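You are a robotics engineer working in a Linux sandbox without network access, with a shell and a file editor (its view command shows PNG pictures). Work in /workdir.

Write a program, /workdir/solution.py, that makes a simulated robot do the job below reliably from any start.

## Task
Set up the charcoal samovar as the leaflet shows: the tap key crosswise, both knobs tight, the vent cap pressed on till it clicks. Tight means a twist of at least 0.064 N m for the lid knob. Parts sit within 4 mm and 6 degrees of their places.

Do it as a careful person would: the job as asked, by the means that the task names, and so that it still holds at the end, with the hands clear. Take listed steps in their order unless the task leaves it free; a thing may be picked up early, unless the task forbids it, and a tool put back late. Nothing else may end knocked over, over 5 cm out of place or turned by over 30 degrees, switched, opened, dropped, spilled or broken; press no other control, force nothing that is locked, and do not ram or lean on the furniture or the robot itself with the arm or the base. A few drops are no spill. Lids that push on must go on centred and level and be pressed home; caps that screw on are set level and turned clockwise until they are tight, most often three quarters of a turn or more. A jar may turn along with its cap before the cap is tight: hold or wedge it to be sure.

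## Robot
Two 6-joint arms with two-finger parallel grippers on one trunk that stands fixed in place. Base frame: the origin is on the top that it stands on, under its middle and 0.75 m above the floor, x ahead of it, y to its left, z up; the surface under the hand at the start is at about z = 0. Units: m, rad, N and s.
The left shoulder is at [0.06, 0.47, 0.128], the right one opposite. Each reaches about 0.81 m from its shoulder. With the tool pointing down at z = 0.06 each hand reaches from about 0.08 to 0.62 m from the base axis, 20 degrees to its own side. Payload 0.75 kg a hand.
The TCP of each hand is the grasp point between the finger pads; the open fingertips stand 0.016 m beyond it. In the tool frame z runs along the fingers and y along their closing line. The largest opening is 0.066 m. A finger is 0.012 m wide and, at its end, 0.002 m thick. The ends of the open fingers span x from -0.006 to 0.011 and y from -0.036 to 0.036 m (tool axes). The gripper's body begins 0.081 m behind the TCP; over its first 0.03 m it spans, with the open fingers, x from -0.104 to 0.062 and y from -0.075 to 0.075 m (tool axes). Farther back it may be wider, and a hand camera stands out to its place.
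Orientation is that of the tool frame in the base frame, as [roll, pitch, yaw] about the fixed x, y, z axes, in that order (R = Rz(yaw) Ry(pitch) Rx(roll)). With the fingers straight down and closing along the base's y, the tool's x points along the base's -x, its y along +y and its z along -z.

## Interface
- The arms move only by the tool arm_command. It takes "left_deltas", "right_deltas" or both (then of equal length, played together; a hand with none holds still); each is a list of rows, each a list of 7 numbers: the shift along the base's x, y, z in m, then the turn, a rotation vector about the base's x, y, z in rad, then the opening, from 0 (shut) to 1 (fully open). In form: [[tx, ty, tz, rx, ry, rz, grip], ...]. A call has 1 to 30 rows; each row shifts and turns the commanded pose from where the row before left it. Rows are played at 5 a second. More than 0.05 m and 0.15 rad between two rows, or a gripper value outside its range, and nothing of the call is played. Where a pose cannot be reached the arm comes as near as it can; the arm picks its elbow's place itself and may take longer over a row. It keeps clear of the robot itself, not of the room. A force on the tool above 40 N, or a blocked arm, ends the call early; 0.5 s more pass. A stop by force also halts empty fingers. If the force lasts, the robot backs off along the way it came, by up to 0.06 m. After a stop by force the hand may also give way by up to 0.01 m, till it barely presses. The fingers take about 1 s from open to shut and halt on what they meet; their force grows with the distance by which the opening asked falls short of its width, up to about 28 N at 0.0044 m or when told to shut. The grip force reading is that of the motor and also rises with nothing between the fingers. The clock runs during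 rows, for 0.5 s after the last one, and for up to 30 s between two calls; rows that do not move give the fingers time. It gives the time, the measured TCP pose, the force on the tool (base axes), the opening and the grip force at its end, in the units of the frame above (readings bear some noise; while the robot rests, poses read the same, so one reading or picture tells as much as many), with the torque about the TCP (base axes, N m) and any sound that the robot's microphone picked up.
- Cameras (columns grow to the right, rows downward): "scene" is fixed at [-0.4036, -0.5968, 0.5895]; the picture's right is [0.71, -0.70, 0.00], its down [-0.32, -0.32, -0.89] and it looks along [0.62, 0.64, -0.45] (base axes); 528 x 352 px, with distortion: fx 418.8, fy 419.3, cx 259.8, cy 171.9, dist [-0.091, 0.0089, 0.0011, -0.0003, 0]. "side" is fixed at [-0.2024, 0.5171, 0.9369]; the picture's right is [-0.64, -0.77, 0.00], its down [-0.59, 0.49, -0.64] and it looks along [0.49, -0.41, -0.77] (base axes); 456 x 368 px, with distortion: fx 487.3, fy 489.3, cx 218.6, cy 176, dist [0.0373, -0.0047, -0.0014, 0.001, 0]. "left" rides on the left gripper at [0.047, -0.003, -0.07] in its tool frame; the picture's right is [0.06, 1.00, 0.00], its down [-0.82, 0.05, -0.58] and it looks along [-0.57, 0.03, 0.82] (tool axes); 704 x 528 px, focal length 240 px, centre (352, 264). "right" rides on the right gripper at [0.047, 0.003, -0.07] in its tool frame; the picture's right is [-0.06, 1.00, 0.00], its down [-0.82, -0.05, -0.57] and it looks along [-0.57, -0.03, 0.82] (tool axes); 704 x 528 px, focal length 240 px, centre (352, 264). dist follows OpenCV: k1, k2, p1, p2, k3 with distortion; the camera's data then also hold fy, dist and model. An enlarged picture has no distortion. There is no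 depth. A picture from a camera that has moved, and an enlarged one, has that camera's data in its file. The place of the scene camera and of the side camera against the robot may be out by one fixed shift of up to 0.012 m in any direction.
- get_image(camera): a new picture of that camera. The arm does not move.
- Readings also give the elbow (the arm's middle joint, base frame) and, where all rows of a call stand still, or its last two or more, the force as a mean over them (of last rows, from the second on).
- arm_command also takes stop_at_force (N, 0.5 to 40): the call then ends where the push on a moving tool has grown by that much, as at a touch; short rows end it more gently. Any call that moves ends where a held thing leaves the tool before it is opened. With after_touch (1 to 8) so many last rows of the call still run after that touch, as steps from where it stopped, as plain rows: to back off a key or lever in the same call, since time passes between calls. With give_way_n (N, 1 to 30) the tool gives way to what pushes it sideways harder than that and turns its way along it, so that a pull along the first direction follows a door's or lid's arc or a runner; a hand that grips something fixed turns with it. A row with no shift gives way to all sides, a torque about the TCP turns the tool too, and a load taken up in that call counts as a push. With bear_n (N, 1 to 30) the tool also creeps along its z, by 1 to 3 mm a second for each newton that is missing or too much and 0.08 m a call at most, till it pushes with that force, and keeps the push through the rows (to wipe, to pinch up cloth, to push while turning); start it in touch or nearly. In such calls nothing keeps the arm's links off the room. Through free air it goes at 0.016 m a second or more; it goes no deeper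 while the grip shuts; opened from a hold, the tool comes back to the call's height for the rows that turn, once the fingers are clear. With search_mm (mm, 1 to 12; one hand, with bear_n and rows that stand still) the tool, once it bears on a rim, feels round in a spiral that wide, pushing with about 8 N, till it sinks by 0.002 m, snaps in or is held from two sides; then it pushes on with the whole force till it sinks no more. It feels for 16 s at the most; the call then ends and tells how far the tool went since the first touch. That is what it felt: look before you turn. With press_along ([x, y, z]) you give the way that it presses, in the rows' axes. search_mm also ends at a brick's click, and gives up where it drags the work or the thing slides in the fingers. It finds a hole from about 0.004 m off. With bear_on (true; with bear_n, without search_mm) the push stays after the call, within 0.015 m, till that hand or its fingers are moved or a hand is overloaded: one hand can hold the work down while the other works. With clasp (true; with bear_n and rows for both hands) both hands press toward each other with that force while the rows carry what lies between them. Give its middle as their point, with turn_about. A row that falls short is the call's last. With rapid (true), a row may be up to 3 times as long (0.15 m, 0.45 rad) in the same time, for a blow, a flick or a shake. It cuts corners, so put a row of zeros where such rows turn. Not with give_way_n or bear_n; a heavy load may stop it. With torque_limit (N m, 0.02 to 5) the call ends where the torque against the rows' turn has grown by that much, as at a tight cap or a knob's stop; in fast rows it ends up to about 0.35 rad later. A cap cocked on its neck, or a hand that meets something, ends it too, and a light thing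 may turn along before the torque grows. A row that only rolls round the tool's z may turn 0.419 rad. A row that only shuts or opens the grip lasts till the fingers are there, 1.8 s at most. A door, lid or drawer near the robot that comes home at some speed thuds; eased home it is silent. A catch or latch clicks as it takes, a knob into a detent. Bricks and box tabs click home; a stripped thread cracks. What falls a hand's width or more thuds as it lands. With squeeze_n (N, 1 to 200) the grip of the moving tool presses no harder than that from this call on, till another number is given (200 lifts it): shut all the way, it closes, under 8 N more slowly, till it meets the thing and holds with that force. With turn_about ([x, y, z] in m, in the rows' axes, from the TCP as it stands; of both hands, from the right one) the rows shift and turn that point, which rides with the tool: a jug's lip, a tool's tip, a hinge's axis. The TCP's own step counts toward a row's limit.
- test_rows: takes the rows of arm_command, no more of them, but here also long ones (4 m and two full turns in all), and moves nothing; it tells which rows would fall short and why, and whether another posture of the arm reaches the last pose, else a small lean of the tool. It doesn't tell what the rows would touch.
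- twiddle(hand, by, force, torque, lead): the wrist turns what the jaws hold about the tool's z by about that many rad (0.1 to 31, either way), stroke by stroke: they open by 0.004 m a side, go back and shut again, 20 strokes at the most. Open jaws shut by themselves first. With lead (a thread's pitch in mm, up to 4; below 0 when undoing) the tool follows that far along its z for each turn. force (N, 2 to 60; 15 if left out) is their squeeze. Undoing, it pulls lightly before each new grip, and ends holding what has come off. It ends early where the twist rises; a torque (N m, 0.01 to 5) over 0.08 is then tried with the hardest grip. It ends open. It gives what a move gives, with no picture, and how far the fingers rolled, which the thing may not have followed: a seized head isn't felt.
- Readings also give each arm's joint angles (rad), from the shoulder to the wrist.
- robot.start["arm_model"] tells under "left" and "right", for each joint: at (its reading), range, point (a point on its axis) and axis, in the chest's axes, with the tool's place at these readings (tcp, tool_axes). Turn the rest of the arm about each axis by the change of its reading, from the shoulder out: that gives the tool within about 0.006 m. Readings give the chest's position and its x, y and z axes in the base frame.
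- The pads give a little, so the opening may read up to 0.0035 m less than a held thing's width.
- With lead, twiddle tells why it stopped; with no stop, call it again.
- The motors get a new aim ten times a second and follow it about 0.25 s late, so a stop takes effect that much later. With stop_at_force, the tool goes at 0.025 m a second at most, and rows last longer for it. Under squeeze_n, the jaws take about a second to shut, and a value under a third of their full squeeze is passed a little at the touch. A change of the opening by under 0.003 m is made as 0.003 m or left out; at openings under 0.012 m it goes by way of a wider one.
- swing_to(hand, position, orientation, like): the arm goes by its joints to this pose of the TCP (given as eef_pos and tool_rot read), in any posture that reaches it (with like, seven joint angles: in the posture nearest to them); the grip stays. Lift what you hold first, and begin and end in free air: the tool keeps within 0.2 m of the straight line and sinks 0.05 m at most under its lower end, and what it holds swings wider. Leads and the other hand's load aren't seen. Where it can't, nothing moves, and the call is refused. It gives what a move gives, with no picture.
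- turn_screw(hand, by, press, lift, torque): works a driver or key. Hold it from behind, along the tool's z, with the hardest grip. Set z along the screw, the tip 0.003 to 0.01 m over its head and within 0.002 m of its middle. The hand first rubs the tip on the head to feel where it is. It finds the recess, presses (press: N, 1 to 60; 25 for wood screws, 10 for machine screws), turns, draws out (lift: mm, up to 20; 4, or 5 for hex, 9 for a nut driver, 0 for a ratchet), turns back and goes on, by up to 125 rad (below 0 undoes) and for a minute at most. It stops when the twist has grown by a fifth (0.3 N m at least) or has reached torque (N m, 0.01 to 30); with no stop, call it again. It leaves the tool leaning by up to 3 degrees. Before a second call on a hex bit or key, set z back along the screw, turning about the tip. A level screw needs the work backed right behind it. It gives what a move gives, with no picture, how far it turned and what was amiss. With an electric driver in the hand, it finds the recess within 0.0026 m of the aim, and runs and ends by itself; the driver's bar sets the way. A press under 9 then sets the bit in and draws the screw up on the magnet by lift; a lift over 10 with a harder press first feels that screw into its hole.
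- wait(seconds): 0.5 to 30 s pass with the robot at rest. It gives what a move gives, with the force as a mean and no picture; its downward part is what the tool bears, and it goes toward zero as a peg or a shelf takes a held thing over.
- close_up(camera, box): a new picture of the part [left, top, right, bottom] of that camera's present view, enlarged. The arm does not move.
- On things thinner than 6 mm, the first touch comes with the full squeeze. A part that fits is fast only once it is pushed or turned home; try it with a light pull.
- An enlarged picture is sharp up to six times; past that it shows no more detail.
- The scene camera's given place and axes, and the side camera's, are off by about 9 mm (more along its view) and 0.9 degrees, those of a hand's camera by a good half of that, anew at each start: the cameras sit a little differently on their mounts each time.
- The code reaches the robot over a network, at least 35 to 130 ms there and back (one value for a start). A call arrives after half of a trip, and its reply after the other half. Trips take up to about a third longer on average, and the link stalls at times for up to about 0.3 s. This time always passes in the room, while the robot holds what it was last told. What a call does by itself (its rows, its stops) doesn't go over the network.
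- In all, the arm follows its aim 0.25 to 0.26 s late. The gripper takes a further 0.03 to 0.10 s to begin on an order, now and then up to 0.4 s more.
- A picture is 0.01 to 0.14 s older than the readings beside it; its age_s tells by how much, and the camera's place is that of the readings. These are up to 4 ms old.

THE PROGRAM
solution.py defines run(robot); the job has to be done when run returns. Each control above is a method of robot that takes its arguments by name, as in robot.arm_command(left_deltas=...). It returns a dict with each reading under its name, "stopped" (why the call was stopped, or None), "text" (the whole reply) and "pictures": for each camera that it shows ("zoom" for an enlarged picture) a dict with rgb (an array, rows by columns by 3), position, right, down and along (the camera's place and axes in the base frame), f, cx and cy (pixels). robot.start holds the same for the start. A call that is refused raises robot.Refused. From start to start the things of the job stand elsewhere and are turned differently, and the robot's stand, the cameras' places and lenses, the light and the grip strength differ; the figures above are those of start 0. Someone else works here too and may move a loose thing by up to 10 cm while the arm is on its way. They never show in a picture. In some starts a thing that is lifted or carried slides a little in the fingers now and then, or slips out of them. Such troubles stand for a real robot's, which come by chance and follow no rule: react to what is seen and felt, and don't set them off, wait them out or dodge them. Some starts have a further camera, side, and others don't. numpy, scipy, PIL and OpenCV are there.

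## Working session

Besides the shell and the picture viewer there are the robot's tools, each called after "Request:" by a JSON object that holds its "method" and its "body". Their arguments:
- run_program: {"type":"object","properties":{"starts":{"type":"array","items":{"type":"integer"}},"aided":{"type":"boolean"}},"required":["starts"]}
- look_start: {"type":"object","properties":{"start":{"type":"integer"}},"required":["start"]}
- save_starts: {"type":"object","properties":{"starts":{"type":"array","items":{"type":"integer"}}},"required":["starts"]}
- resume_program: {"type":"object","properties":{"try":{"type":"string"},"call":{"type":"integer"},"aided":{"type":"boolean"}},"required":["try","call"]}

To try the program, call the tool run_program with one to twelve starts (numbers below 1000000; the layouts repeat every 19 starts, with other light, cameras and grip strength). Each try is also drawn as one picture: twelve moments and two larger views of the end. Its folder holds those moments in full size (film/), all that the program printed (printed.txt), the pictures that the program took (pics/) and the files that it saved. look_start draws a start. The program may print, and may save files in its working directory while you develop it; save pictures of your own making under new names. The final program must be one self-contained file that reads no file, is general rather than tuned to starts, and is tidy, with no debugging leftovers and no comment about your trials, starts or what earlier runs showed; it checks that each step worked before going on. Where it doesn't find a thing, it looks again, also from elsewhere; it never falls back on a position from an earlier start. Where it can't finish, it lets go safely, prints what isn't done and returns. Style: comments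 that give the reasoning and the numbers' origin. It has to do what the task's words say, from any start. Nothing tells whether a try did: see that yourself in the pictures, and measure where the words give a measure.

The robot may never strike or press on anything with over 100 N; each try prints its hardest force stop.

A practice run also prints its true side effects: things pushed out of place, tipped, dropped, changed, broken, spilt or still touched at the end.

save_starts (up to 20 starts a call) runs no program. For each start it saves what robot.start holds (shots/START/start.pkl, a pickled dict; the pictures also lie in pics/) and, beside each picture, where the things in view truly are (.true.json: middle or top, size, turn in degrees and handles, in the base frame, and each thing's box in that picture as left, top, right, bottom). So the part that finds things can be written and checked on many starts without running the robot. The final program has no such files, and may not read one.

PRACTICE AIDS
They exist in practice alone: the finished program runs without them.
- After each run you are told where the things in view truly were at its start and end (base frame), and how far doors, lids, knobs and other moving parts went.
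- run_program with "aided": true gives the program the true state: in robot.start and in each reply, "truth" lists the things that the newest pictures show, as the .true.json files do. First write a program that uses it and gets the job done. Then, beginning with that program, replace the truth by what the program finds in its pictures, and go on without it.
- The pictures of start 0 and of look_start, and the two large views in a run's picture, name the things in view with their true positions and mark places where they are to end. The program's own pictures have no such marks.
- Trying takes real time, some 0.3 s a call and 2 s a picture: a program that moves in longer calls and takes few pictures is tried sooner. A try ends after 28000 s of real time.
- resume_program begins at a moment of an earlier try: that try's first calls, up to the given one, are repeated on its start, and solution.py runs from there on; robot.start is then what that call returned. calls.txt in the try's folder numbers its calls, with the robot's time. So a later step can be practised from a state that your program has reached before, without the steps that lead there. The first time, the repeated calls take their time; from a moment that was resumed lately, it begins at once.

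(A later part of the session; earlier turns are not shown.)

```bash
cd /workdir; cat src/a_arm.py src/b_motion.py
```

```text
import contextlib
import copy
import itertools

import cv2
import numpy as np
from scipy.optimize import least_squares
from scipy.spatial import ConvexHull
from scipy.spatial.transform import Rotation

MM = 1e-3
DEG = np.pi / 180
UP = np.array([0.0, 0.0, 1.0])
DOWN = np.diag([-1.0, 1.0, -1.0, 1.0])  # fingers straight down, closing along y
FULL_GAP = 0.066


class Trouble(Exception):
    """A step went wrong in a way that a fresh look and another try may mend."""


# ---------------------------------------------------------------- poses (4 x 4 matrices)

def shift(*p):
    T = np.eye(4)
    T[:3, 3] = p if len(p) == 3 else p[0]
    return T


def turn(vector):
    T = np.eye(4)
    T[:3, :3] = Rotation.from_rotvec(vector).as_matrix()
    return T


def about(axis, angle):
    """The turn about the x, y or z axis (0, 1, 2); many angles give many poses."""
    angle = np.asarray(angle, float)
    T = np.zeros(angle.shape + (4, 4))
    i, j = (axis + 1) % 3, (axis + 2) % 3
    T[..., axis, axis] = T[..., 3, 3] = 1
    T[..., i, i] = T[..., j, j] = np.cos(angle)
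    T[..., j, i], T[..., i, j] = np.sin(angle), -np.sin(angle)
    return T


def inv(T):
    return np.linalg.inv(T)


def apply(T, points):
    return np.asarray(points, float) @ T[:3, :3].T + T[:3, 3]


def unit(v):
    return v / np.maximum(np.linalg.norm(v, axis=-1, keepdims=True), 1e-12)


def wrap(angle):
    return (angle + np.pi) % (2 * np.pi) - np.pi


def between(A, B):
    """The shift and the rotation vector that take pose A to pose B, in base axes."""
    rotation = Rotation.from_matrix(B[..., :3, :3] @ np.swapaxes(A[..., :3, :3], -1, -2))
    return np.concatenate([B[..., :3, 3] - A[..., :3, 3], rotation.as_rotvec()], -1)


def moved(T, step):
    """The converse of between."""
    return shift(T[:3, 3] + step[:3]) @ turn(step[3:]) @ shift(-T[:3, 3]) @ T


def aligning(a, b):
    """The shortest turn that takes direction a to direction b."""
    axis = np.cross(a, b)
    if np.linalg.norm(axis) < 1e-9:
        axis = np.cross(a, [0.6, 0.8, 0.01])
    return turn(unit(axis) * np.arccos(np.clip(unit(a) @ unit(b), -1, 1)))


def levelled(T, pivot):
    """The pose set upright, about a point given in its own frame."""
    return shift(apply(T, pivot)) @ about(2, yaw_of(T)) @ shift(-pivot)


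def tilt_of(T):
    return np.arccos(np.clip(T[2, 2], -1, 1))


def yaw_of(T):
    return np.arctan2(T[1, 0] - T[0, 1], T[0, 0] + T[1, 1])


# ---------------------------------------------------------------- one arm

class Arm:
    """Kinematics of one arm, as its motors read (nominal) and as it truly stands (tool)."""

    STIFFNESS = np.array([43, 265, 227, 10, 37, 13])  # N m/rad
    # The hand cameras' stated places in the tool frame, with more digits than the data sheet's.
    CAMERA = {"left": shift(0.0473, -0.0028, -0.0700) @ turn([-0.4908, -0.4618, 1.4599]),
              "right": shift(0.0473, 0.0030, -0.0704) @ turn([-0.4695, -0.4983, 1.5747])}

    def __init__(self, name, start):
        self.name = name
        model = start["arm_model"][name]
        joints = [0, 1, 3, 4, 5, 6]  # the third of the seven listed joints is rigid
        point, at = np.array(model["point"]), np.array(model["at"])
        # One arm is the other's mirror image: its waist and both rolls count the other way.
        mirror = np.sign(model["axis"][0][2])
        self.signs = np.array([mirror, 1, 1, mirror, 1, mirror])
        self.mirror = np.where([1, 0, 0, 1, 0, 1], np.sign(point[1][1]), 1)
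        self.shoulder = point[1] + start["chest position"]
        upper = point[3] - point[1]
        self.upper = np.linalg.norm(upper)
        self.crank = np.arctan2(upper @ np.cross(model["axis"][1], UP), upper[2]) - at[1]
        self.fore = np.linalg.norm(point[5] - point[3])
        self.hand = np.linalg.norm(model["tcp"] - point[5])
        # Stay off the stops, and off the straight elbow and wrist, where a pose no longer
        # tells the joints where to go.
        self.low, self.high = (np.array(model["range"])[joints] + [0.09, -0.09]).T
        self.low[2], self.low[4] = self.crank + 0.2, 0.2
        self.errors = np.zeros(17)
        self.cast = np.zeros(3)    # of its camera's colours
        self.read(start)
        self.aim = self.q.copy()   # the joint angles that the motors are told
        self.sure = False          # whether that is known exactly
        self.slack = np.zeros(6)   # where each aim lies in its friction band, -1 to 1
        self.opening = 1.0
        self.held = None

    def chain(self, q):
        """Frames of the elbow, the wrist and the tool for one or many sets of joint angles."""
        q = np.moveaxis(np.asarray(q), -1, 0)
        elbow = (shift(self.shoulder) @ about(2, q[0]) @ about(1, q[1] + self.crank)
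                 @ shift(0, 0, self.upper))
        wrist = elbow @ about(1, q[2] - self.crank) @ shift(0, 0, self.fore) @ about(2, q[3])
        return elbow, wrist, wrist @ about(1, q[4]) @ about(2, q[5]) @ shift(0, 0, self.hand)

    def nominal(self, q):
        return self.chain(q)[2]

    def base(self, errors):
        return (shift(self.shoulder + errors[12:15]) @ turn([*errors[15:17], 0])
                @ shift(-self.shoulder))

    def tool(self, q=None, errors=None):
        """The true tool pose. errors: 6 joint zeros, 6 of the camera's mount, 5 of the base."""
        errors = self.errors if errors is None else errors
        return self.base(errors) @ self.nominal((self.q if q is None else q) + errors[:6])

    def mount(self, errors=None):
        errors = self.errors if errors is None else errors
        return moved(self.CAMERA[self.name], errors[6:12])

    def solve(self, T, spare=0):
        """Joint angles for one or many true tool poses; NaN where a joint is more than spare out of its range."""
        T = inv(self.base(self.errors)) @ T
        x, y, z = np.moveaxis(T[..., :3, 3] - self.hand * T[..., :3, 2] - self.shoulder, -1, 0)
        waist, out = np.arctan2(y, x), np.hypot(x, y)
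        cosine = (out ** 2 + z ** 2 - self.upper ** 2 - self.fore ** 2) / (2 * self.upper * self.fore)
        bend = np.arccos(np.clip(cosine, -1, 1))
        lean = np.arctan2(out, z) - np.arctan2(self.fore * np.sin(bend),
                                               self.upper + self.fore * np.cos(bend))
        M = about(1, -lean - bend) @ about(2, -waist) @ T
        q = np.stack([waist, lean - self.crank, bend + self.crank,
                      np.arctan2(M[..., 1, 2], M[..., 0, 2]), np.arccos(np.clip(M[..., 2, 2], -1, 1)),
                      np.arctan2(M[..., 2, 1], -M[..., 2, 0])], -1) - self.errors[:6]
        return np.where(((q >= self.low - spare) & (q <= self.high + spare)).all(-1, keepdims=True), q, np.nan)

    def strain(self, q):
        """A cost for postures that leave a joint too little travel for corrections."""
        return 4 * np.maximum(0, 0.25 - np.minimum(q - self.low, self.high - q)).sum(-1)

    def overhang(self, q):
        """How far out from the shoulder the hand's weight hangs."""
        return np.linalg.norm((apply(self.nominal(q), [0, 0, -0.12]) - self.shoulder)[:2])

    def band(self, q):
        """Half the width of the band in which each joint's friction holds it against its motor (rad).

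        Bands and sag were measured by moving the joints to and fro. The shoulder's grow with its load.
        """
        return np.array([2.5, 5.5 + 28 * self.overhang(q), 7, 4, 4.5, 4]) * 1e-3

    def lead(self, q, slack):
        """The aims at which the joints stand at q with this slack."""
        return q + self.band(q) * slack - np.array([0, 60 * self.overhang(q) - 5, 8.5, 0, 0, 0]) * 1e-3

    def gauge(self):
        """Mend the shoulder's slack by how far it lags: its band is wide enough to show that to a third.

        As the elbow straightens, the robot's aims for it scatter, and the shoulder's by half as
        much the other way. That drops out of the sum.
        """
        lag = self.aim - self.lead(self.q, self.slack)
        wrong = (lag[1] + lag[2] / 2) / self.band(self.q)[1]
        self.slack[1] = np.clip(self.slack[1] + wrong - np.clip(wrong, -0.3, 0.3), -1, 1)

    def jacobian(self, q, tail=np.eye(4)):
        return between(self.nominal(q) @ tail, self.nominal(q + 1e-5 * np.eye(6)) @ tail).T / 1e-5

    def refined(self, q, pose, tail=np.eye(4)):
        """Joint readings come in steps of 1.5 mrad; a reported pose is finer and mends them."""
        weight = np.array([1 / 0.15e-3] * 3 + [1 / 0.4e-3] * 3)
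        J = self.jacobian(q, tail) * weight[:, None]
        miss = between(self.nominal(q) @ tail, pose) * weight
        return q + np.linalg.solve(J.T @ J + np.eye(6) / 1e-3 ** 2, J.T @ miss)

    def read(self, reply):
        pose = shift(reply[self.name + "_eef_pos"])
        pose[:3, :3] = Rotation.from_euler("xyz", reply[self.name + "_tool_rot"]).as_matrix()
        self.q = self.refined(np.delete(reply[self.name + "_joint angles"], 2) * self.signs, pose)
        self.gap = reply[self.name + "_finger_gap"]


# ---------------------------------------------------------------- moving the arms

class Body:
    """Sends motions to the robot and keeps track of what its motors were told."""

    def __init__(self, robot):
        self.robot = robot
        self.arms = [Arm(name, robot.start) for name in ("left", "right")]
        self.reply = robot.start
        self.clicked = False

    def other(self, arm):
        return self.arms[arm is self.arms[0]]

    def call(self, control, **arguments):
        self.reply = getattr(self.robot, control)(**arguments)
        for arm in self.arms:
            arm.read(self.reply)
        self.clicked |= any(sound in self.reply["text"].partition("heard:")[2] for sound in ("snap", "click"))
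        return self.reply

    def sync(self, arm):
        """Rows only add to a commanded pose that is never reported. Set it outright (in free air)."""
        T = arm.nominal(arm.aim)
        with contextlib.suppress(self.robot.Refused):
            self.call("swing_to", hand=arm.name, position=T[:3, 3].tolist(),
                      orientation=Rotation.from_matrix(T[:3, :3]).as_euler("xyz").tolist(),
                      like=np.insert(arm.aim * arm.signs, 2, 0).tolist())
            arm.sure = True

    def play(self, arm, aims, rest=0, test=False, **options):
        """Play one row for each set of joint aims, then rest for so many rows. Tells what stopped it, if anything."""
        aims = np.vstack([arm.aim, *aims, *[aims[-1]] * rest])
        poses = arm.nominal(aims)
        rows = np.c_[between(poses[:-1], poses[1:]), np.full(len(aims) - 1, arm.opening)]
        for first in range(0, len(rows), 30):
            deltas = {arm.name + "_deltas": rows[first:first + 30].tolist()}
            if test and "fall short" in (verdict := self.robot.test_rows(**deltas)["text"]):
                return verdict
            reply = self.call("arm_command", **deltas, **options)
            arm.aim = aims[min(first + 30, len(rows))]
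            # Sag and friction leave a joint up to 0.1 rad off its aim.
            astray = "out of reach" in reply["text"] or abs(arm.q - arm.aim).max() > 0.2
            if reply["stopped"] or astray:
                arm.aim, arm.slack, arm.sure = arm.q.copy(), np.zeros(6), False
                return reply["stopped"] or "it fell short"
        return None

    def insist(self, arm, aims, rest=2, **options):
        stopped = self.play(arm, aims, rest, **options)
        if stopped:
            raise Trouble(f"the {arm.name} arm was stopped: {stopped}")

    def follow(self, arm, path):
        """Go straight, in joint space, from corner to corner of the path, at 0.15 m/s or 0.65 rad/s."""
        if not arm.sure:
            self.sync(arm)
        aims = []
        for a, b in zip([arm.q, *path], path):
            poses = arm.nominal(np.linspace(a, b, 31))
            steps = np.linalg.norm(between(poses[:-1], poses[1:]).reshape(-1, 2, 3), axis=2)
            clock = np.r_[0, np.cumsum((steps / [0.03, 0.13]).max(1).clip(abs(b - a).max() / 30 / 0.15 + 1e-9))]
            shares = np.interp(np.linspace(0, clock[-1], int(clock[-1]) + 2), clock, np.linspace(0, 1, 31))
            # The first row takes up the friction. With the last, repeated, it lets the arm catch up at a corner.
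            aims += [arm.lead(a + share * (b - a), np.sign(b - a)) for share in [*shares, 1]]
        self.insist(arm, aims, rest=1, test=True)
        arm.slack = np.sign(b - a)

    def step(self, arm, step, rows):
        """Move the joints by this much. One that turns back first has its friction band to cross."""
        arm.gauge()
        before, band = arm.q, arm.band(arm.q)
        cross = 0.85 * np.where(step != 0, np.sign(step) - arm.slack, 0) * band
        self.insist(arm, arm.aim + cross + np.linspace(0, 1, rows + 1)[1:, None] * step)
        went = arm.q - before
        arm.slack = np.where(abs(went) > 1.5e-3, np.sign(went), (arm.slack + (cross + step - went) / band).clip(-1, 1))

    def nudge(self, arm, goal, tip, slop, lax=np.zeros(3)):
        """A small step that brings the tip (a pose in the tool frame) nearer to where the goal puts it.

        Every joint that moves adds its own scatter, so only those move that are worth it, and
        none if all is as good as the slop (sideways, in height, in angle) asks. Tells if any did.
        Scatter along the direction lax counts little.
        """
        arm.gauge()
        weight = 1 / np.repeat(slop, (2, 1, 3))
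        miss = between(arm.tool() @ tip, goal @ tip) * weight
        J, band = arm.jacobian(arm.q + arm.errors[:6], tip) * weight[:, None], arm.band(arm.q)
        harm = np.vstack([J[:3] - 0.8 * np.outer(lax, lax) @ J[:3], J[3:]])

        def cost(step):
            # A joint's aim comes in steps of 1.5 mrad, and its band is known to about a seventh.
            scatter = (step != 0) * (1.2e-3 + 0.15 * abs(np.sign(step) - arm.slack) * band + 0.04 * abs(step))
            return ((miss - J @ step) ** 2).sum() + ((harm * scatter) ** 2).sum()

        damping = np.diag(0.1 ** -2 + 0.07 ** 2 * (harm ** 2).sum(0))
        steps = [np.linalg.solve((J * some).T @ (J * some) + damping, (J * some).T @ miss)
                 for some in itertools.product((0, 1), repeat=6)]
        step = min(steps, key=cost)
        if cost(step) > cost(steps[0]) - 1:
            return False
        self.step(arm, step, 1 + int(abs(step).max() / 0.015))
        return True

    def settle(self, arm, goal, tip=np.eye(4), within=0.4 * MM):
        """Come to rest at the goal: first in angle, since turning upsets the place, then in place.

        Where the arm is too unsteady for that, it asks less and less, so as to end on a good step.
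        """
        for slop in np.array([(3 * MM, 3 * MM, 0.4 * DEG), (within, 2 * within, 0.4 * DEG)]):
            for tries in range(16):
                if not self.nudge(arm, goal, tip, slop * 1.2 ** max(0, tries - 3)):
                    break

    def glide(self, arm, goal, tip=np.eye(4), stride=0.012, last=2 * MM):
        """Go straight to the tool pose goal in ever shorter steps. Tells if it got there."""
        first = arm.tool() @ tip
        way = between(first, goal @ tip)
        scale = np.array([1, 1, 1, 0.1, 0.1, 0.1])  # a turn counts as its arc at 0.1 m
        length = np.linalg.norm(way * scale)
        done, stalls = 0.0, 0
        while done < length - 0.7 * last:
            if not stalls:
                easy = arm.aim
            ahead = min(length, done + (2 * MM if stalls else np.clip(0.5 * (length - done), last, stride)))
            pose = moved(first, way * ahead / length) @ inv(tip)
            q = arm.solve(pose, spare=0.05)
            if not np.isfinite(q).all():
                return False
            if ahead - done > 4 * MM:
                self.step(arm, np.where(abs(q - arm.q) > 2e-3, q - arm.q, 0), 1 + int((ahead - done) / (6 * MM)))
            else:
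                self.nudge(arm, pose, tip, (0.4 * MM, 0.4 * MM, 0.3 * DEG), way[:3] / length)
            now = (between(first, arm.tool() @ tip) * scale) @ (way * scale) / length
            trace('   glide', ahead * 1e3, now * 1e3, between(pose @ tip, arm.tool() @ tip) * 1e3, arm.slack)
            stalls = stalls + 1 if now - done < 0.25 * (ahead - done) else 0
            done = now
            if stalls == 4:
                self.insist(arm, [easy])  # don't go on leaning on what is in the way
                return False
        return True

    def roll(self, arm, angle, pace, **options):
        """Turn only the last joint, to this angle, by pace (rad) a row. Tells what stopped it, if anything."""
        aims = np.tile(arm.aim, (int(abs(angle - arm.aim[5]) / pace) + 2, 1))
        aims[:, 5] = np.linspace(arm.aim[5], angle, len(aims))
        arm.slack[5] = np.sign(angle - arm.aim[5])
        return self.play(arm, aims[1:], rest=1, **options)

    def bear(self, arm, force):
        """Push down by this much more (N): the joints are springs, so each aim moves by its share of the load."""
        self.insist(arm, [arm.aim - force * arm.jacobian(arm.q)[2] / arm.STIFFNESS])

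    def grip(self, arm, gap):
        """Open to this gap, or shut (0); the gap that came of it."""
        arm.opening = float(min(gap / FULL_GAP, 1))
        self.call("arm_command", **{arm.name + "_deltas": [[0.0] * 6 + [arm.opening]] * 3}, squeeze_n=28)
        return arm.gap
```

```bash
cd /workdir; cat src/c_shapes.py src/d_parts.py src/f_world.py
```

```text
# ---------------------------------------------------------------- shapes (their sizes in mm)

def spread(a, b, spacing):
    """Points along the straight pieces from a[i] to b[i], and the piece of each."""
    counts = np.ceil(np.linalg.norm(b - a, axis=1) / spacing).astype(int)
    piece = np.repeat(np.arange(len(a)), counts)
    share = (np.arange(len(piece)) - (np.cumsum(counts) - counts)[piece] + 0.5) / counts[piece]
    return a[piece] + share[:, None] * (b - a)[piece], piece


def around(r, angle, z):
    return np.stack(np.broadcast_arrays(r * np.cos(angle), r * np.sin(angle), z), -1)


def within(points, centre, radius):
    return (points - centre) ** 2 @ np.ones(3) < radius ** 2


class Turned:
    """A solid of revolution: radius, height, radius, height ... from below, outward and up."""

    def __init__(self, outline, at=np.eye(4), rims=True):
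        self.at, self.back = at, inv(at)
        self.outline = outline = np.reshape(outline, (-1, 2)) * MM
        self.normals = unit((np.roll(outline, -1, 0) - outline)[:, ::-1] * [1, -1])
        self.rims = rims
        middle = [0, (outline[:, 1].min() + outline[:, 1].max()) / 2]
        self.centre = apply(at, [0, *middle])
        self.radius = np.linalg.norm(outline - middle, axis=1).max()
        # The signed distance over the half section, as a table.
        self.cell = max(0.12 * MM, self.radius / 500)
        self.corner = np.array([0, outline[:, 1].min() - 0.02])
        self.last = ((outline.max(0) + 0.02 - self.corner) / self.cell).astype(int)
        filled = cv2.fillPoly(np.zeros(self.last[::-1] + 1, np.uint8),
                              [np.rint((outline - self.corner) / self.cell).astype(np.int32)], 1)
        self.table = self.cell * (cv2.distanceTransform(1 - filled, cv2.DIST_L2, 0)
                                  - cv2.distanceTransform(filled, cv2.DIST_L2, 0))

    def placed(self, T):
        twin = copy.copy(self)
        twin.at, twin.back, twin.centre = T @ self.at, inv(T @ self.at), apply(T, self.centre)
        return twin

    def distance(self, points):
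        p = apply(self.back, points)
        r, z = np.hypot(p[..., 0], p[..., 1]) / self.cell, (p[..., 2] - self.corner[1]) / self.cell
        column, row = np.minimum(r, self.last[0]), np.clip(z, 0, self.last[1])
        return (self.table[(row + 0.5).astype(int), (column + 0.5).astype(int)]
                + np.hypot(r - column, z - row) * self.cell)

    def circles(self, outline, spacing):
        angle, ring = spread(np.zeros((len(outline), 1)), 2 * np.pi * outline[:, :1], spacing)
        return angle[:, 0] / outline[ring, 0], ring

    def skin(self, spacing):
        outline = np.vstack([self.outline, spread(self.outline, np.roll(self.outline, -1, 0), spacing)[0]])
        angle, ring = self.circles(outline, spacing)
        return apply(self.at, around(outline[ring, 0], angle, outline[ring, 1]))

    def pieces(self):
        """Sets of points whose convex hulls together cover the solid."""
        rings = apply(self.at, around(self.outline[:, :1], np.arange(16) * np.pi / 8, self.outline[:, 1:]))
        return np.hstack([rings, np.roll(rings, -1, 0)])[self.normals[:, 0] > 0]

    def edges(self, eye, spacing):
        """Points and directions of the creases, and of the outline as seen from the eye."""
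        eye, outline, normals = apply(self.back, eye), self.outline, self.normals
        away, bearing = np.hypot(*eye[:2]) + 1e-9, np.arctan2(eye[1], eye[0])
        angle, ring = self.circles(outline, spacing)
        sight = np.c_[away * np.cos(angle - bearing), np.full(len(ring), eye[2])] - outline[ring]
        facing = [(sight * n).sum(1) > 0 for n in (normals[ring], normals[ring - 1])]
        crease = (normals[ring] * normals[ring - 1]).sum(1) < np.cos(35 * DEG)
        keep = ((facing[0] != facing[1]) | (crease & facing[0])) & self.rims
        points = [around(outline[ring, 0], angle, outline[ring, 1])[keep]]
        ways = [around(1, angle + np.pi / 2, 0)[keep]]
        # A cone's outline is the two lines along which the line of sight grazes it.
        place, side = spread(outline, np.roll(outline, -1, 0), spacing)
        n = normals[side]
        cosine = ((place * n).sum(1) - n[:, 1] * eye[2]) / (n[:, 0] * away + 1e-12)
        keep = (abs(cosine) < 1) & (place[:, 0] > 0)
        for sign in (-1, 1):
            angle = bearing + sign * np.arccos(cosine[keep])
            points.append(around(place[keep, 0], angle, place[keep, 1]))
            ways.append(around(-n[keep, 1], angle, n[keep, 0]))
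        return apply(self.at, np.vstack(points)), np.vstack(ways) @ self.at[:3, :3].T


class Hull:
    """The convex solid round some corners."""

    def __init__(self, corners):
        corners = np.array(corners, float) * MM
        hull = ConvexHull(corners)
        self.planes = np.unique(hull.equations.round(6), axis=0)
        self.centre = (corners.min(0) + corners.max(0)) / 2
        self.radius = np.linalg.norm(corners - self.centre, axis=1).max()
        ends = [np.delete(hull.simplices[face], k)
                for face, k in itertools.product(range(len(hull.simplices)), range(3))
                if face < hull.neighbors[face, k]
                and hull.equations[face, :3] @ hull.equations[hull.neighbors[face, k], :3] < 0.98]
        self.ends = corners[np.transpose(ends)]

    def distance(self, points):
        return (self.planes[:, :3] @ points.reshape(-1, 3).T + self.planes[:, 3:]).max(0).reshape(points.shape[:-1])

    def skin(self, spacing):
        return np.vstack([spread(*self.ends, spacing)[0], np.unique(np.vstack(self.ends), axis=0)])

    def pieces(self):
        return [self.skin(0.02)]

    def edges(self, eye, spacing):
        points, piece = spread(*self.ends, spacing)
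        return points, unit(self.ends[1] - self.ends[0])[piece]


def block(x, y, z):
    return Hull(list(itertools.product(x, y, z)))


def pipe(radius, *course):
    """Round bars from each point of the course to the next."""
    course = np.array(course, float)
    return [Turned([0, 0, radius, 0, radius, length, 0, length], shift(a * MM) @ aligning(UP, b - a), False)
            for a, b, length in zip(course, course[1:], np.linalg.norm(np.diff(course, axis=0), axis=1))]


class Thing:
    """Some solids with a pose. Its z is its axis, from its underside up."""

    def __init__(self, name, solids, colour=None, tilts=(0,), grips=(), symmetry=15):
        self.name, self.solids, self.pose = name, solids, np.eye(4)
        self.colour = colour
        self.tilts = np.array(tilts) * DEG  # at which it can lie on a table
        self.grips = grips                  # each: height and width (mm), cost, and the bearings if not all will do
        self.symmetry = symmetry            # it looks the same after a turn of so many degrees
        self.round, self.skins = len(solids) == 1, {}
        self.rough = False                  # only its place is known, not how it lies
        self.centre = max(solids, key=lambda solid: solid.radius).centre
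        self.radius = max(np.linalg.norm(s.centre - self.centre) + s.radius for s in solids)

    def at(self, pose, name=None, rough=False):
        twin = copy.copy(self)
        twin.pose, twin.name, twin.rough = pose, name or self.name, rough
        return twin

    def joined(self, part):
        """The thing with a part made fast on it as it stands."""
        solids = self.solids + [solid.placed(inv(self.pose) @ part.pose) for solid in part.solids]
        return Thing(self.name, solids, self.colour, self.tilts / DEG, self.grips, self.symmetry).at(self.pose)

    @property
    def middle(self):
        return apply(self.pose, self.centre)

    def skin(self, spacing):
        if spacing not in self.skins:
            self.skins[spacing] = np.vstack([solid.skin(spacing) for solid in self.solids])
        return self.skins[spacing]

    def distance(self, points, limit=0.06):
        """Signed distances of some points from the thing, as far as they are below the limit."""
        if self.rough:
            return np.minimum(np.linalg.norm(points - self.middle, axis=1) - self.radius, limit)
        result = np.full(len(points), limit)
        near = np.flatnonzero(within(points, self.middle, self.radius + limit))
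        local = apply(inv(self.pose), points[near])
        for solid in self.solids if len(near) else []:
            close = within(local, solid.centre, solid.radius + limit)
            result[near[close]] = np.minimum(result[near[close]], solid.distance(local[close]))
        return result

    def hides(self, points, eye, margin=-0.3 * MM):
        """Which of the points does the thing, grown by the margin, hide from the eye?"""
        back = inv(self.pose)
        points, eye = apply(back, points), apply(back, eye)
        length = np.linalg.norm(eye - points, axis=1)
        way = (eye - points) / length[:, None]
        hidden = np.zeros(len(points), bool)
        for solid in self.solids:
            nearest = ((solid.centre - points) * way).sum(1)
            chord = (solid.radius + max(margin, 0)) ** 2 - ((solid.centre - points) ** 2).sum(1) + nearest ** 2
            chord = np.sqrt(np.maximum(chord, 0))
            rays = np.flatnonzero(~hidden & (chord > 0) & (nearest + chord > 0) & (nearest - chord < length))
            if len(rays):
                first = np.maximum(nearest - chord, 0.6 * MM)[rays, None]
                last = np.minimum(nearest + chord, length - 0.02)[rays, None]
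                steps = np.linspace(0, 1, int(min(solid.radius / MM + 8, 48))) ** 1.5
                along = (first + (last - first) * steps)[..., None] * way[rays, None]
                hidden[rays] = (solid.distance(points[rays, None] + along) < margin).any(1)
        return hidden


# ---------------------------------------------------------------- the parts and the robot
# All sizes were measured in close-ups from the calibrated hand cameras. In the finished samovar
# every part stands upright with its frame parallel to the samovar's, whose tap points along -x.

STUD = 0.054    # the studs stand this far to either side of the chimney,
VENT = 0.0513   # the vent this far toward the tap,
SOCKET = 0.120  # and the tap's socket this far out

BRASS, RED, BLACK = range(3)

BOARD_HALF = np.array([0.15, 0.31])
BOARD = Thing("board", [block(*np.outer(BOARD_HALF / MM, (-1, 1)), (-8, 0))])
STAND = Thing("key stand", [Turned([7.5, 0, 19, 0, 19, 24.5, 18, 25.5, 7.5, 25.5], shift(-0.095, 0.125, 0))])
SAMOVAR = Thing("samovar", [
    Turned([0, 12, 46.5, 12, 31.4, 28, 31.4, 52, 34, 58, 49, 67, 63, 78, 70.5, 86, 75, 92, 75, 93.5,
            76.3, 95, 75, 96.5, 75, 162.5, 76.3, 164, 75, 165.5, 75, 169.5, 70.8, 177, 71.5, 178, 71.5, 187,
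            66.3, 187, 66.3, 179.5, 71, 168, 71, 100, 50, 70, 21.7, 70, 21.7, 233, 20.5, 234, 18, 234,
            18, 100, 0, 100]),
    Turned([0, 85, 9, 85, 11.8, 89, 11.8, 117, 8.6, 117, 7.3, 115.5, 7.3, 92, 0, 92], shift(-SOCKET, 0, 0)),
    block((-51, 51), (-51, 51), (9, 14)),
    *[bar for x in (-45, 45) for y in (-45, 45) for bar in pipe(9, (x, y, 0), (x, y, 9))],
    *pipe(7, (-73, 0, 103), (-109, 0, 103)), *pipe(5, (-130, 0, 103), (-147, 0, 99), (-153, 0, 79)),
    *[bar for side in (-1, 1) for bar in pipe(8, (-30, 104 * side, 152), (30, 104 * side, 152))],
    *[bar for side in (-1, 1) for x in (-25, 25) for bar in pipe(3, (x, 70 * side, 152), (x, 98 * side, 152))]],
    BRASS)
HANDLE = Thing("handle", pipe(8, (0, 0, 0), (0, 0, 60)), grips=[(30, 16, 0)])
KEY = Thing("tap key", [
    Turned([0, 0, 7, 0, 7, 23, 11, 23, 11, 27, 0, 27]),
    Hull([(x, side * y, z) for x in (-2.75, 2.75) for side in (-1, 1)
          for y, z in ((5, 27), (18, 43), (14, 55), (0, 61))])], 
    BRASS, (0, 103), [(46, 5.5, 0, 90, 270), (43, 36, 4, 0, 180)], 180)  # it rocks when held by the blade's corners
LID = Thing("ring lid", [
    Turned([23, 8, 62, 8, 62, 0, 65, 0, 65, 8, 73.9, 8, 73.9, 9.4, 72.3, 11, 69, 11, 68, 11.7, 67, 11, 37, 11,
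            36, 11.7, 35, 11, 27.9, 11, 27.9, 27.8, 27, 28.7, 23, 28.7]),
    *[Turned([0, 11, 2.5, 11, 2.5, 20.4, 1.4, 21.6, 0, 21.6], shift(0, y, 0)) for y in (STUD, -STUD)],
    Turned([0, 11, 4, 11, 4, 18.9, 2.6, 20.3, 0, 20.3], shift(-VENT, 0, 0))], 
    BRASS, (0, 7), [(22, 55.8, 0)], 360)
KNOB = Thing("knob", [Turned([3.6, 0, 8, 0, 8, 12.9, 12.5, 16.6, 12.5, 27.4, 5.8, 32.1, 0, 32.1, 0, 14, 3.2, 14])],
             BLACK, (0, 79, 92, 105, 180), [(23, 25, 0), (7, 16, 4)])
CAP = Thing("vent cap", [Turned([5.3, 0, 8.45, 0, 8.45, 14.7, 3.1, 18, 3.5, 21, 2.7, 22, 0, 22, 0, 12, 4.4, 12,
                                 4.4, 0.7])], BRASS, (0, 78, 90, 102), [(10, 16.9, 0), (13.5, 16.9, 2)])
CROWN = Thing("crown", [Turned([22.8, 0, 27.3, 0, 27.3, 27, 31, 29, 31, 38.9, 28.7, 38.9, 27.8, 38, 27.8, 32, 22.8, 32])],
              BRASS, (0, 14, 85, 180), [(34, 62, 0), (16, 54.6, 0)])
POT = Thing("teapot", [
    Turned([0, 0, 25.6, 0, 25.6, 6.4, 35, 11.5, 41.5, 19, 45, 33, 43, 45.5, 37.4, 56.5, 26.9, 64.5, 26.9, 75,
            23, 75, 23, 60, 0, 60]),
    *pipe(3.4, (0, -34.5, 53.5), (0, -60.6, 59), (0, -70.7, 43), (0, -59, 24.2), (0, -41, 23)),
    *pipe(5.5, (0, 40, 28.7), (0, 56.3, 35.2), (0, 62, 54.5), (0, 71.3, 65.7))],
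    RED, (0, 12), [(71.5, 53.8, 0)], 360)
POT_LID = Thing("teapot lid", [
    Turned([0, 0, 21.8, 0, 21.8, 6.7, 28.2, 6.7, 28.2, 9.2, 18, 14.3, 6, 16.3, 9, 20.4, 9, 28.6, 5.5, 31, 0, 31])],
    RED, (0, 18, 132), [(25, 18, 0)])

# One finger from its pad's plane outward, and the rest of the hand, in the tool frame.
FINGER = Thing("finger", [Hull([(x, y, z) for z, xs, ys in (
    (16, (-3.5, 8.5), (0, 2)), (0, (-8, 12), (0, 9)), (-25, (-18, 21), (3, 22)), (-45, (-27, 30), (4, 26)),
    (-70, (-20, 22), (4, 24))) for x in xs for y in ys])])
FINGERS = (FINGER, Thing("finger", [Hull(np.vstack(FINGER.solids[0].ends) / MM * [1, -1, 1])]))
PALM = Thing("palm", [block((-35, 25), (-75, 75), (-95, -70)), block((-110, 0), (-27, 27), (-138, -88)),
                      block((30, 62), (-22, 22), (-100, -74)), block((-35, 35), (-35, 35), (-215, -95))])
LINK = Thing("arm", pipe(32, (0, 0, -320), (0, 0, 20)))  # upper arm or forearm, back from its far joint
ARM_FOOT = Thing("arm foot", [Turned([0, -128, 105, -128, 105, -50, 60, -40, 60, 35, 0, 35])])
TRUNK = Thing("trunk", [Turned([0, 0, 50, 0, 50, 45, 47, 62, 33, 64, 33, 100, 0, 100]),
                        *pipe(20, (0, 0, 60), (-200, 0, 710))])


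def arm_things(arm, q, gap):
    """The arm as things that block a way or a view, fingers first."""
    elbow, wrist, tool = arm.base(arm.errors) @ arm.chain(q + arm.errors[:6])
    return [FINGERS[0].at(tool @ shift(0, gap / 2, 0)), FINGERS[1].at(tool @ shift(0, -gap / 2, 0)),
            PALM.at(tool), LINK.at(wrist), LINK.at(elbow)]


# ---------------------------------------------------------------- keeping clear of things

class World:
    """Where things are, as last seen, and ways for an arm between them."""

    ROOM = 0.019  # kept free on the way: a moving arm strays from its line by up to half of this
    FAR = 0.025   # greater distances aren't worked out
    FINGER_POINTS = [finger.skin(4 * MM) for finger in FINGERS]
    PALM_POINTS = PALM.skin(14 * MM)

    def __init__(self, arms):
        self.arms = arms
        self.things = {}
        self.floor = 0.0
        self.tried = []  # the tool poses at which parts have been reached for
        self.random = np.random.default_rng(0)

    def scene(self, *without):
        """All that stands about or is held, except the things with these names."""
        held = [arm.held.at(arm.tool() @ arm.held.pose) for arm in self.arms if arm.held]
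        return [thing for thing in [*self.things.values(), *held] if thing.name not in without]

    def imagine(self, *things):
        """The world as it would be with these things there."""
        twin = copy.copy(self)
        twin.things = {**self.things, **{thing.name: thing for thing in things}}
        return twin

    def blinds(self, *without):
        """All that can block a view of the other things."""
        return self.scene("board", *without) + [TRUNK] + [ARM_FOOT.at(shift(a.shoulder)) for a in self.arms]

    def clearance(self, arm, qs, gap=None, held=None, without=(), alone=False):
        """For each posture, how far the arm and what it holds stay from everything else."""
        qs = np.atleast_2d(qs)
        result = np.full(len(qs), -1.0)
        valid = np.flatnonzero(np.isfinite(qs).all(1))
        for first in range(0, len(valid), 200):
            some = valid[first:first + 200]
            result[some] = self.room(arm, qs[some], arm.gap if gap is None else gap, held, without, alone)
        return result

    def room(self, arm, qs, gap, held, without, alone):
        elbow, wrist, tool = (arm.base(arm.errors) @ T for T in arm.chain(qs + arm.errors[:6]))
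        fine = [self.FINGER_POINTS[0] + [0, gap / 2, 0], self.FINGER_POINTS[1] - [0, gap / 2, 0]]
        if held:
            fine.append(apply(held.pose, held.skin(max(4 * MM, held.radius / 8))))
        local = np.vstack([*fine, self.PALM_POINTS])
        hand = local @ tool[:, :3, :3].transpose(0, 2, 1) + tool[:, None, :3, 3]
        elbow, wrist = elbow[:, None, :3, 3], wrist[:, None, :3, 3]
        share = np.linspace(0, 1, 10)[:, None]
        links = np.hstack([elbow + share * (wrist - elbow), elbow + 0.45 * share * (arm.shoulder - elbow)])
        other = self.arms[arm is self.arms[0]]
        obstacles = [(thing, 0) for thing in self.scene(*without, arm.held and arm.held.name)]
        obstacles += [(TRUNK, 0.003)] + [(ARM_FOOT.at(shift(a.shoulder)), 0.01) for a in self.arms]
        if not alone:
            obstacles += [(thing, 0.02) for thing in arm_things(other, other.q, other.gap)]
        least = np.full(len(qs), self.FAR)
        # Fingers are drawn exactly, the palm only by its edges and the links by their axes.
        count = len(local) - len(self.PALM_POINTS)
        for points, pad in ((hand[:, :count], 0), (hand[:, count:], 0.008), (links, 0.045)):
            flat = points.reshape(-1, 3)
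            low, high = flat.T.copy().min(1), flat.T.copy().max(1)
            room = flat[:, 2] - self.floor
            for thing, extra in obstacles:
                limit = self.FAR + pad + extra
                if np.linalg.norm(np.clip(thing.middle, low, high) - thing.middle) < thing.radius + limit:
                    room = np.minimum(room, thing.distance(flat, limit) - extra)
            least = np.minimum(least, room.reshape(len(qs), -1).min(1) - pad)
        # The camera's bracket can swing into the arm's own forearm.
        palm, forearm = hand[:, local[:, 0] < -0.05] - wrist, unit(elbow - wrist)
        along = np.maximum((palm * forearm).sum(2, keepdims=True), 0.06)
        own = np.linalg.norm(palm - along * forearm, axis=2).min(1)
        return np.where(own > 0.04, least, -1.0)

    def route(self, arm, goal):
        """Corners of a clear joint-space way to the goal: straight, over the top, or by a search."""
        ends = np.array([arm.q, goal])
        tight = self.clearance(arm, ends, held=arm.held) - 1.5 * MM
        upright = np.cos(30 * DEG)  # the teapot isn't tipped further than this

        def clear(a, b):
            qs = np.linspace(a, b, int(abs(b - a) @ [45, 45, 40, 15, 18, 9]) + 2)
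            # Near a tight end the way need only grow roomier.
            need = (tight + 0.04 * np.linalg.norm(qs[:, None] - ends, axis=2)).min(1).clip(max=self.ROOM)
            if arm.held and arm.held.name == POT.name and (arm.tool(qs) @ arm.held.pose)[:, 2, 2].min() < upright:
                return False
            return all((self.clearance(arm, qs[k::3], held=arm.held) >= need[k::3]).all() for k in range(3))

        def shortened(path):
            for last in range(len(path) - 1, 1, -1):
                if clear(path[0], path[last]):
                    return [path[last]] + shortened(path[last:])
            return [path[1]] + shortened(path[1:]) if len(path) > 1 else []

        if clear(*ends):
            return [goal]
        for height in (0.12, 0.2, 0.3, 0.36, 0.42):
            raised = [arm.solve(shift(0, 0, max(height - T[2, 3], 0)) @ T) for T in arm.tool(ends)]
            path = [ends[0], *[q for q in raised if np.isfinite(q).all()], goal]
            if all(clear(a, b) for a, b in zip(path, path[1:])):
                return shortened(path)
        trees = [[[ends[0]]], [[goal]]]  # each branch is a whole way from its root
        for attempt in range(600):
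            grown, far = trees[attempt % 2], trees[1 - attempt % 2]
            q = self.random.normal(ends[0] + self.random.random() * (goal - ends[0]), 0.5).clip(arm.low, arm.high)
            branch = min(grown, key=lambda way: np.linalg.norm(way[-1] - q))
            q = branch[-1] + (q - branch[-1]) * min(1, self.random.uniform(0.1, 0.6) / np.linalg.norm(q - branch[-1]))
            if clear(branch[-1], q):
                grown.append(branch + [q])
                meets = min(far, key=lambda way: np.linalg.norm(way[-1] - q))
                if clear(q, meets[-1]):
                    path = grown[-1] + meets[::-1]
                    return shortened(path[::-1] if attempt % 2 else path)
        raise Trouble(f"the {arm.name} arm has no clear way")
```

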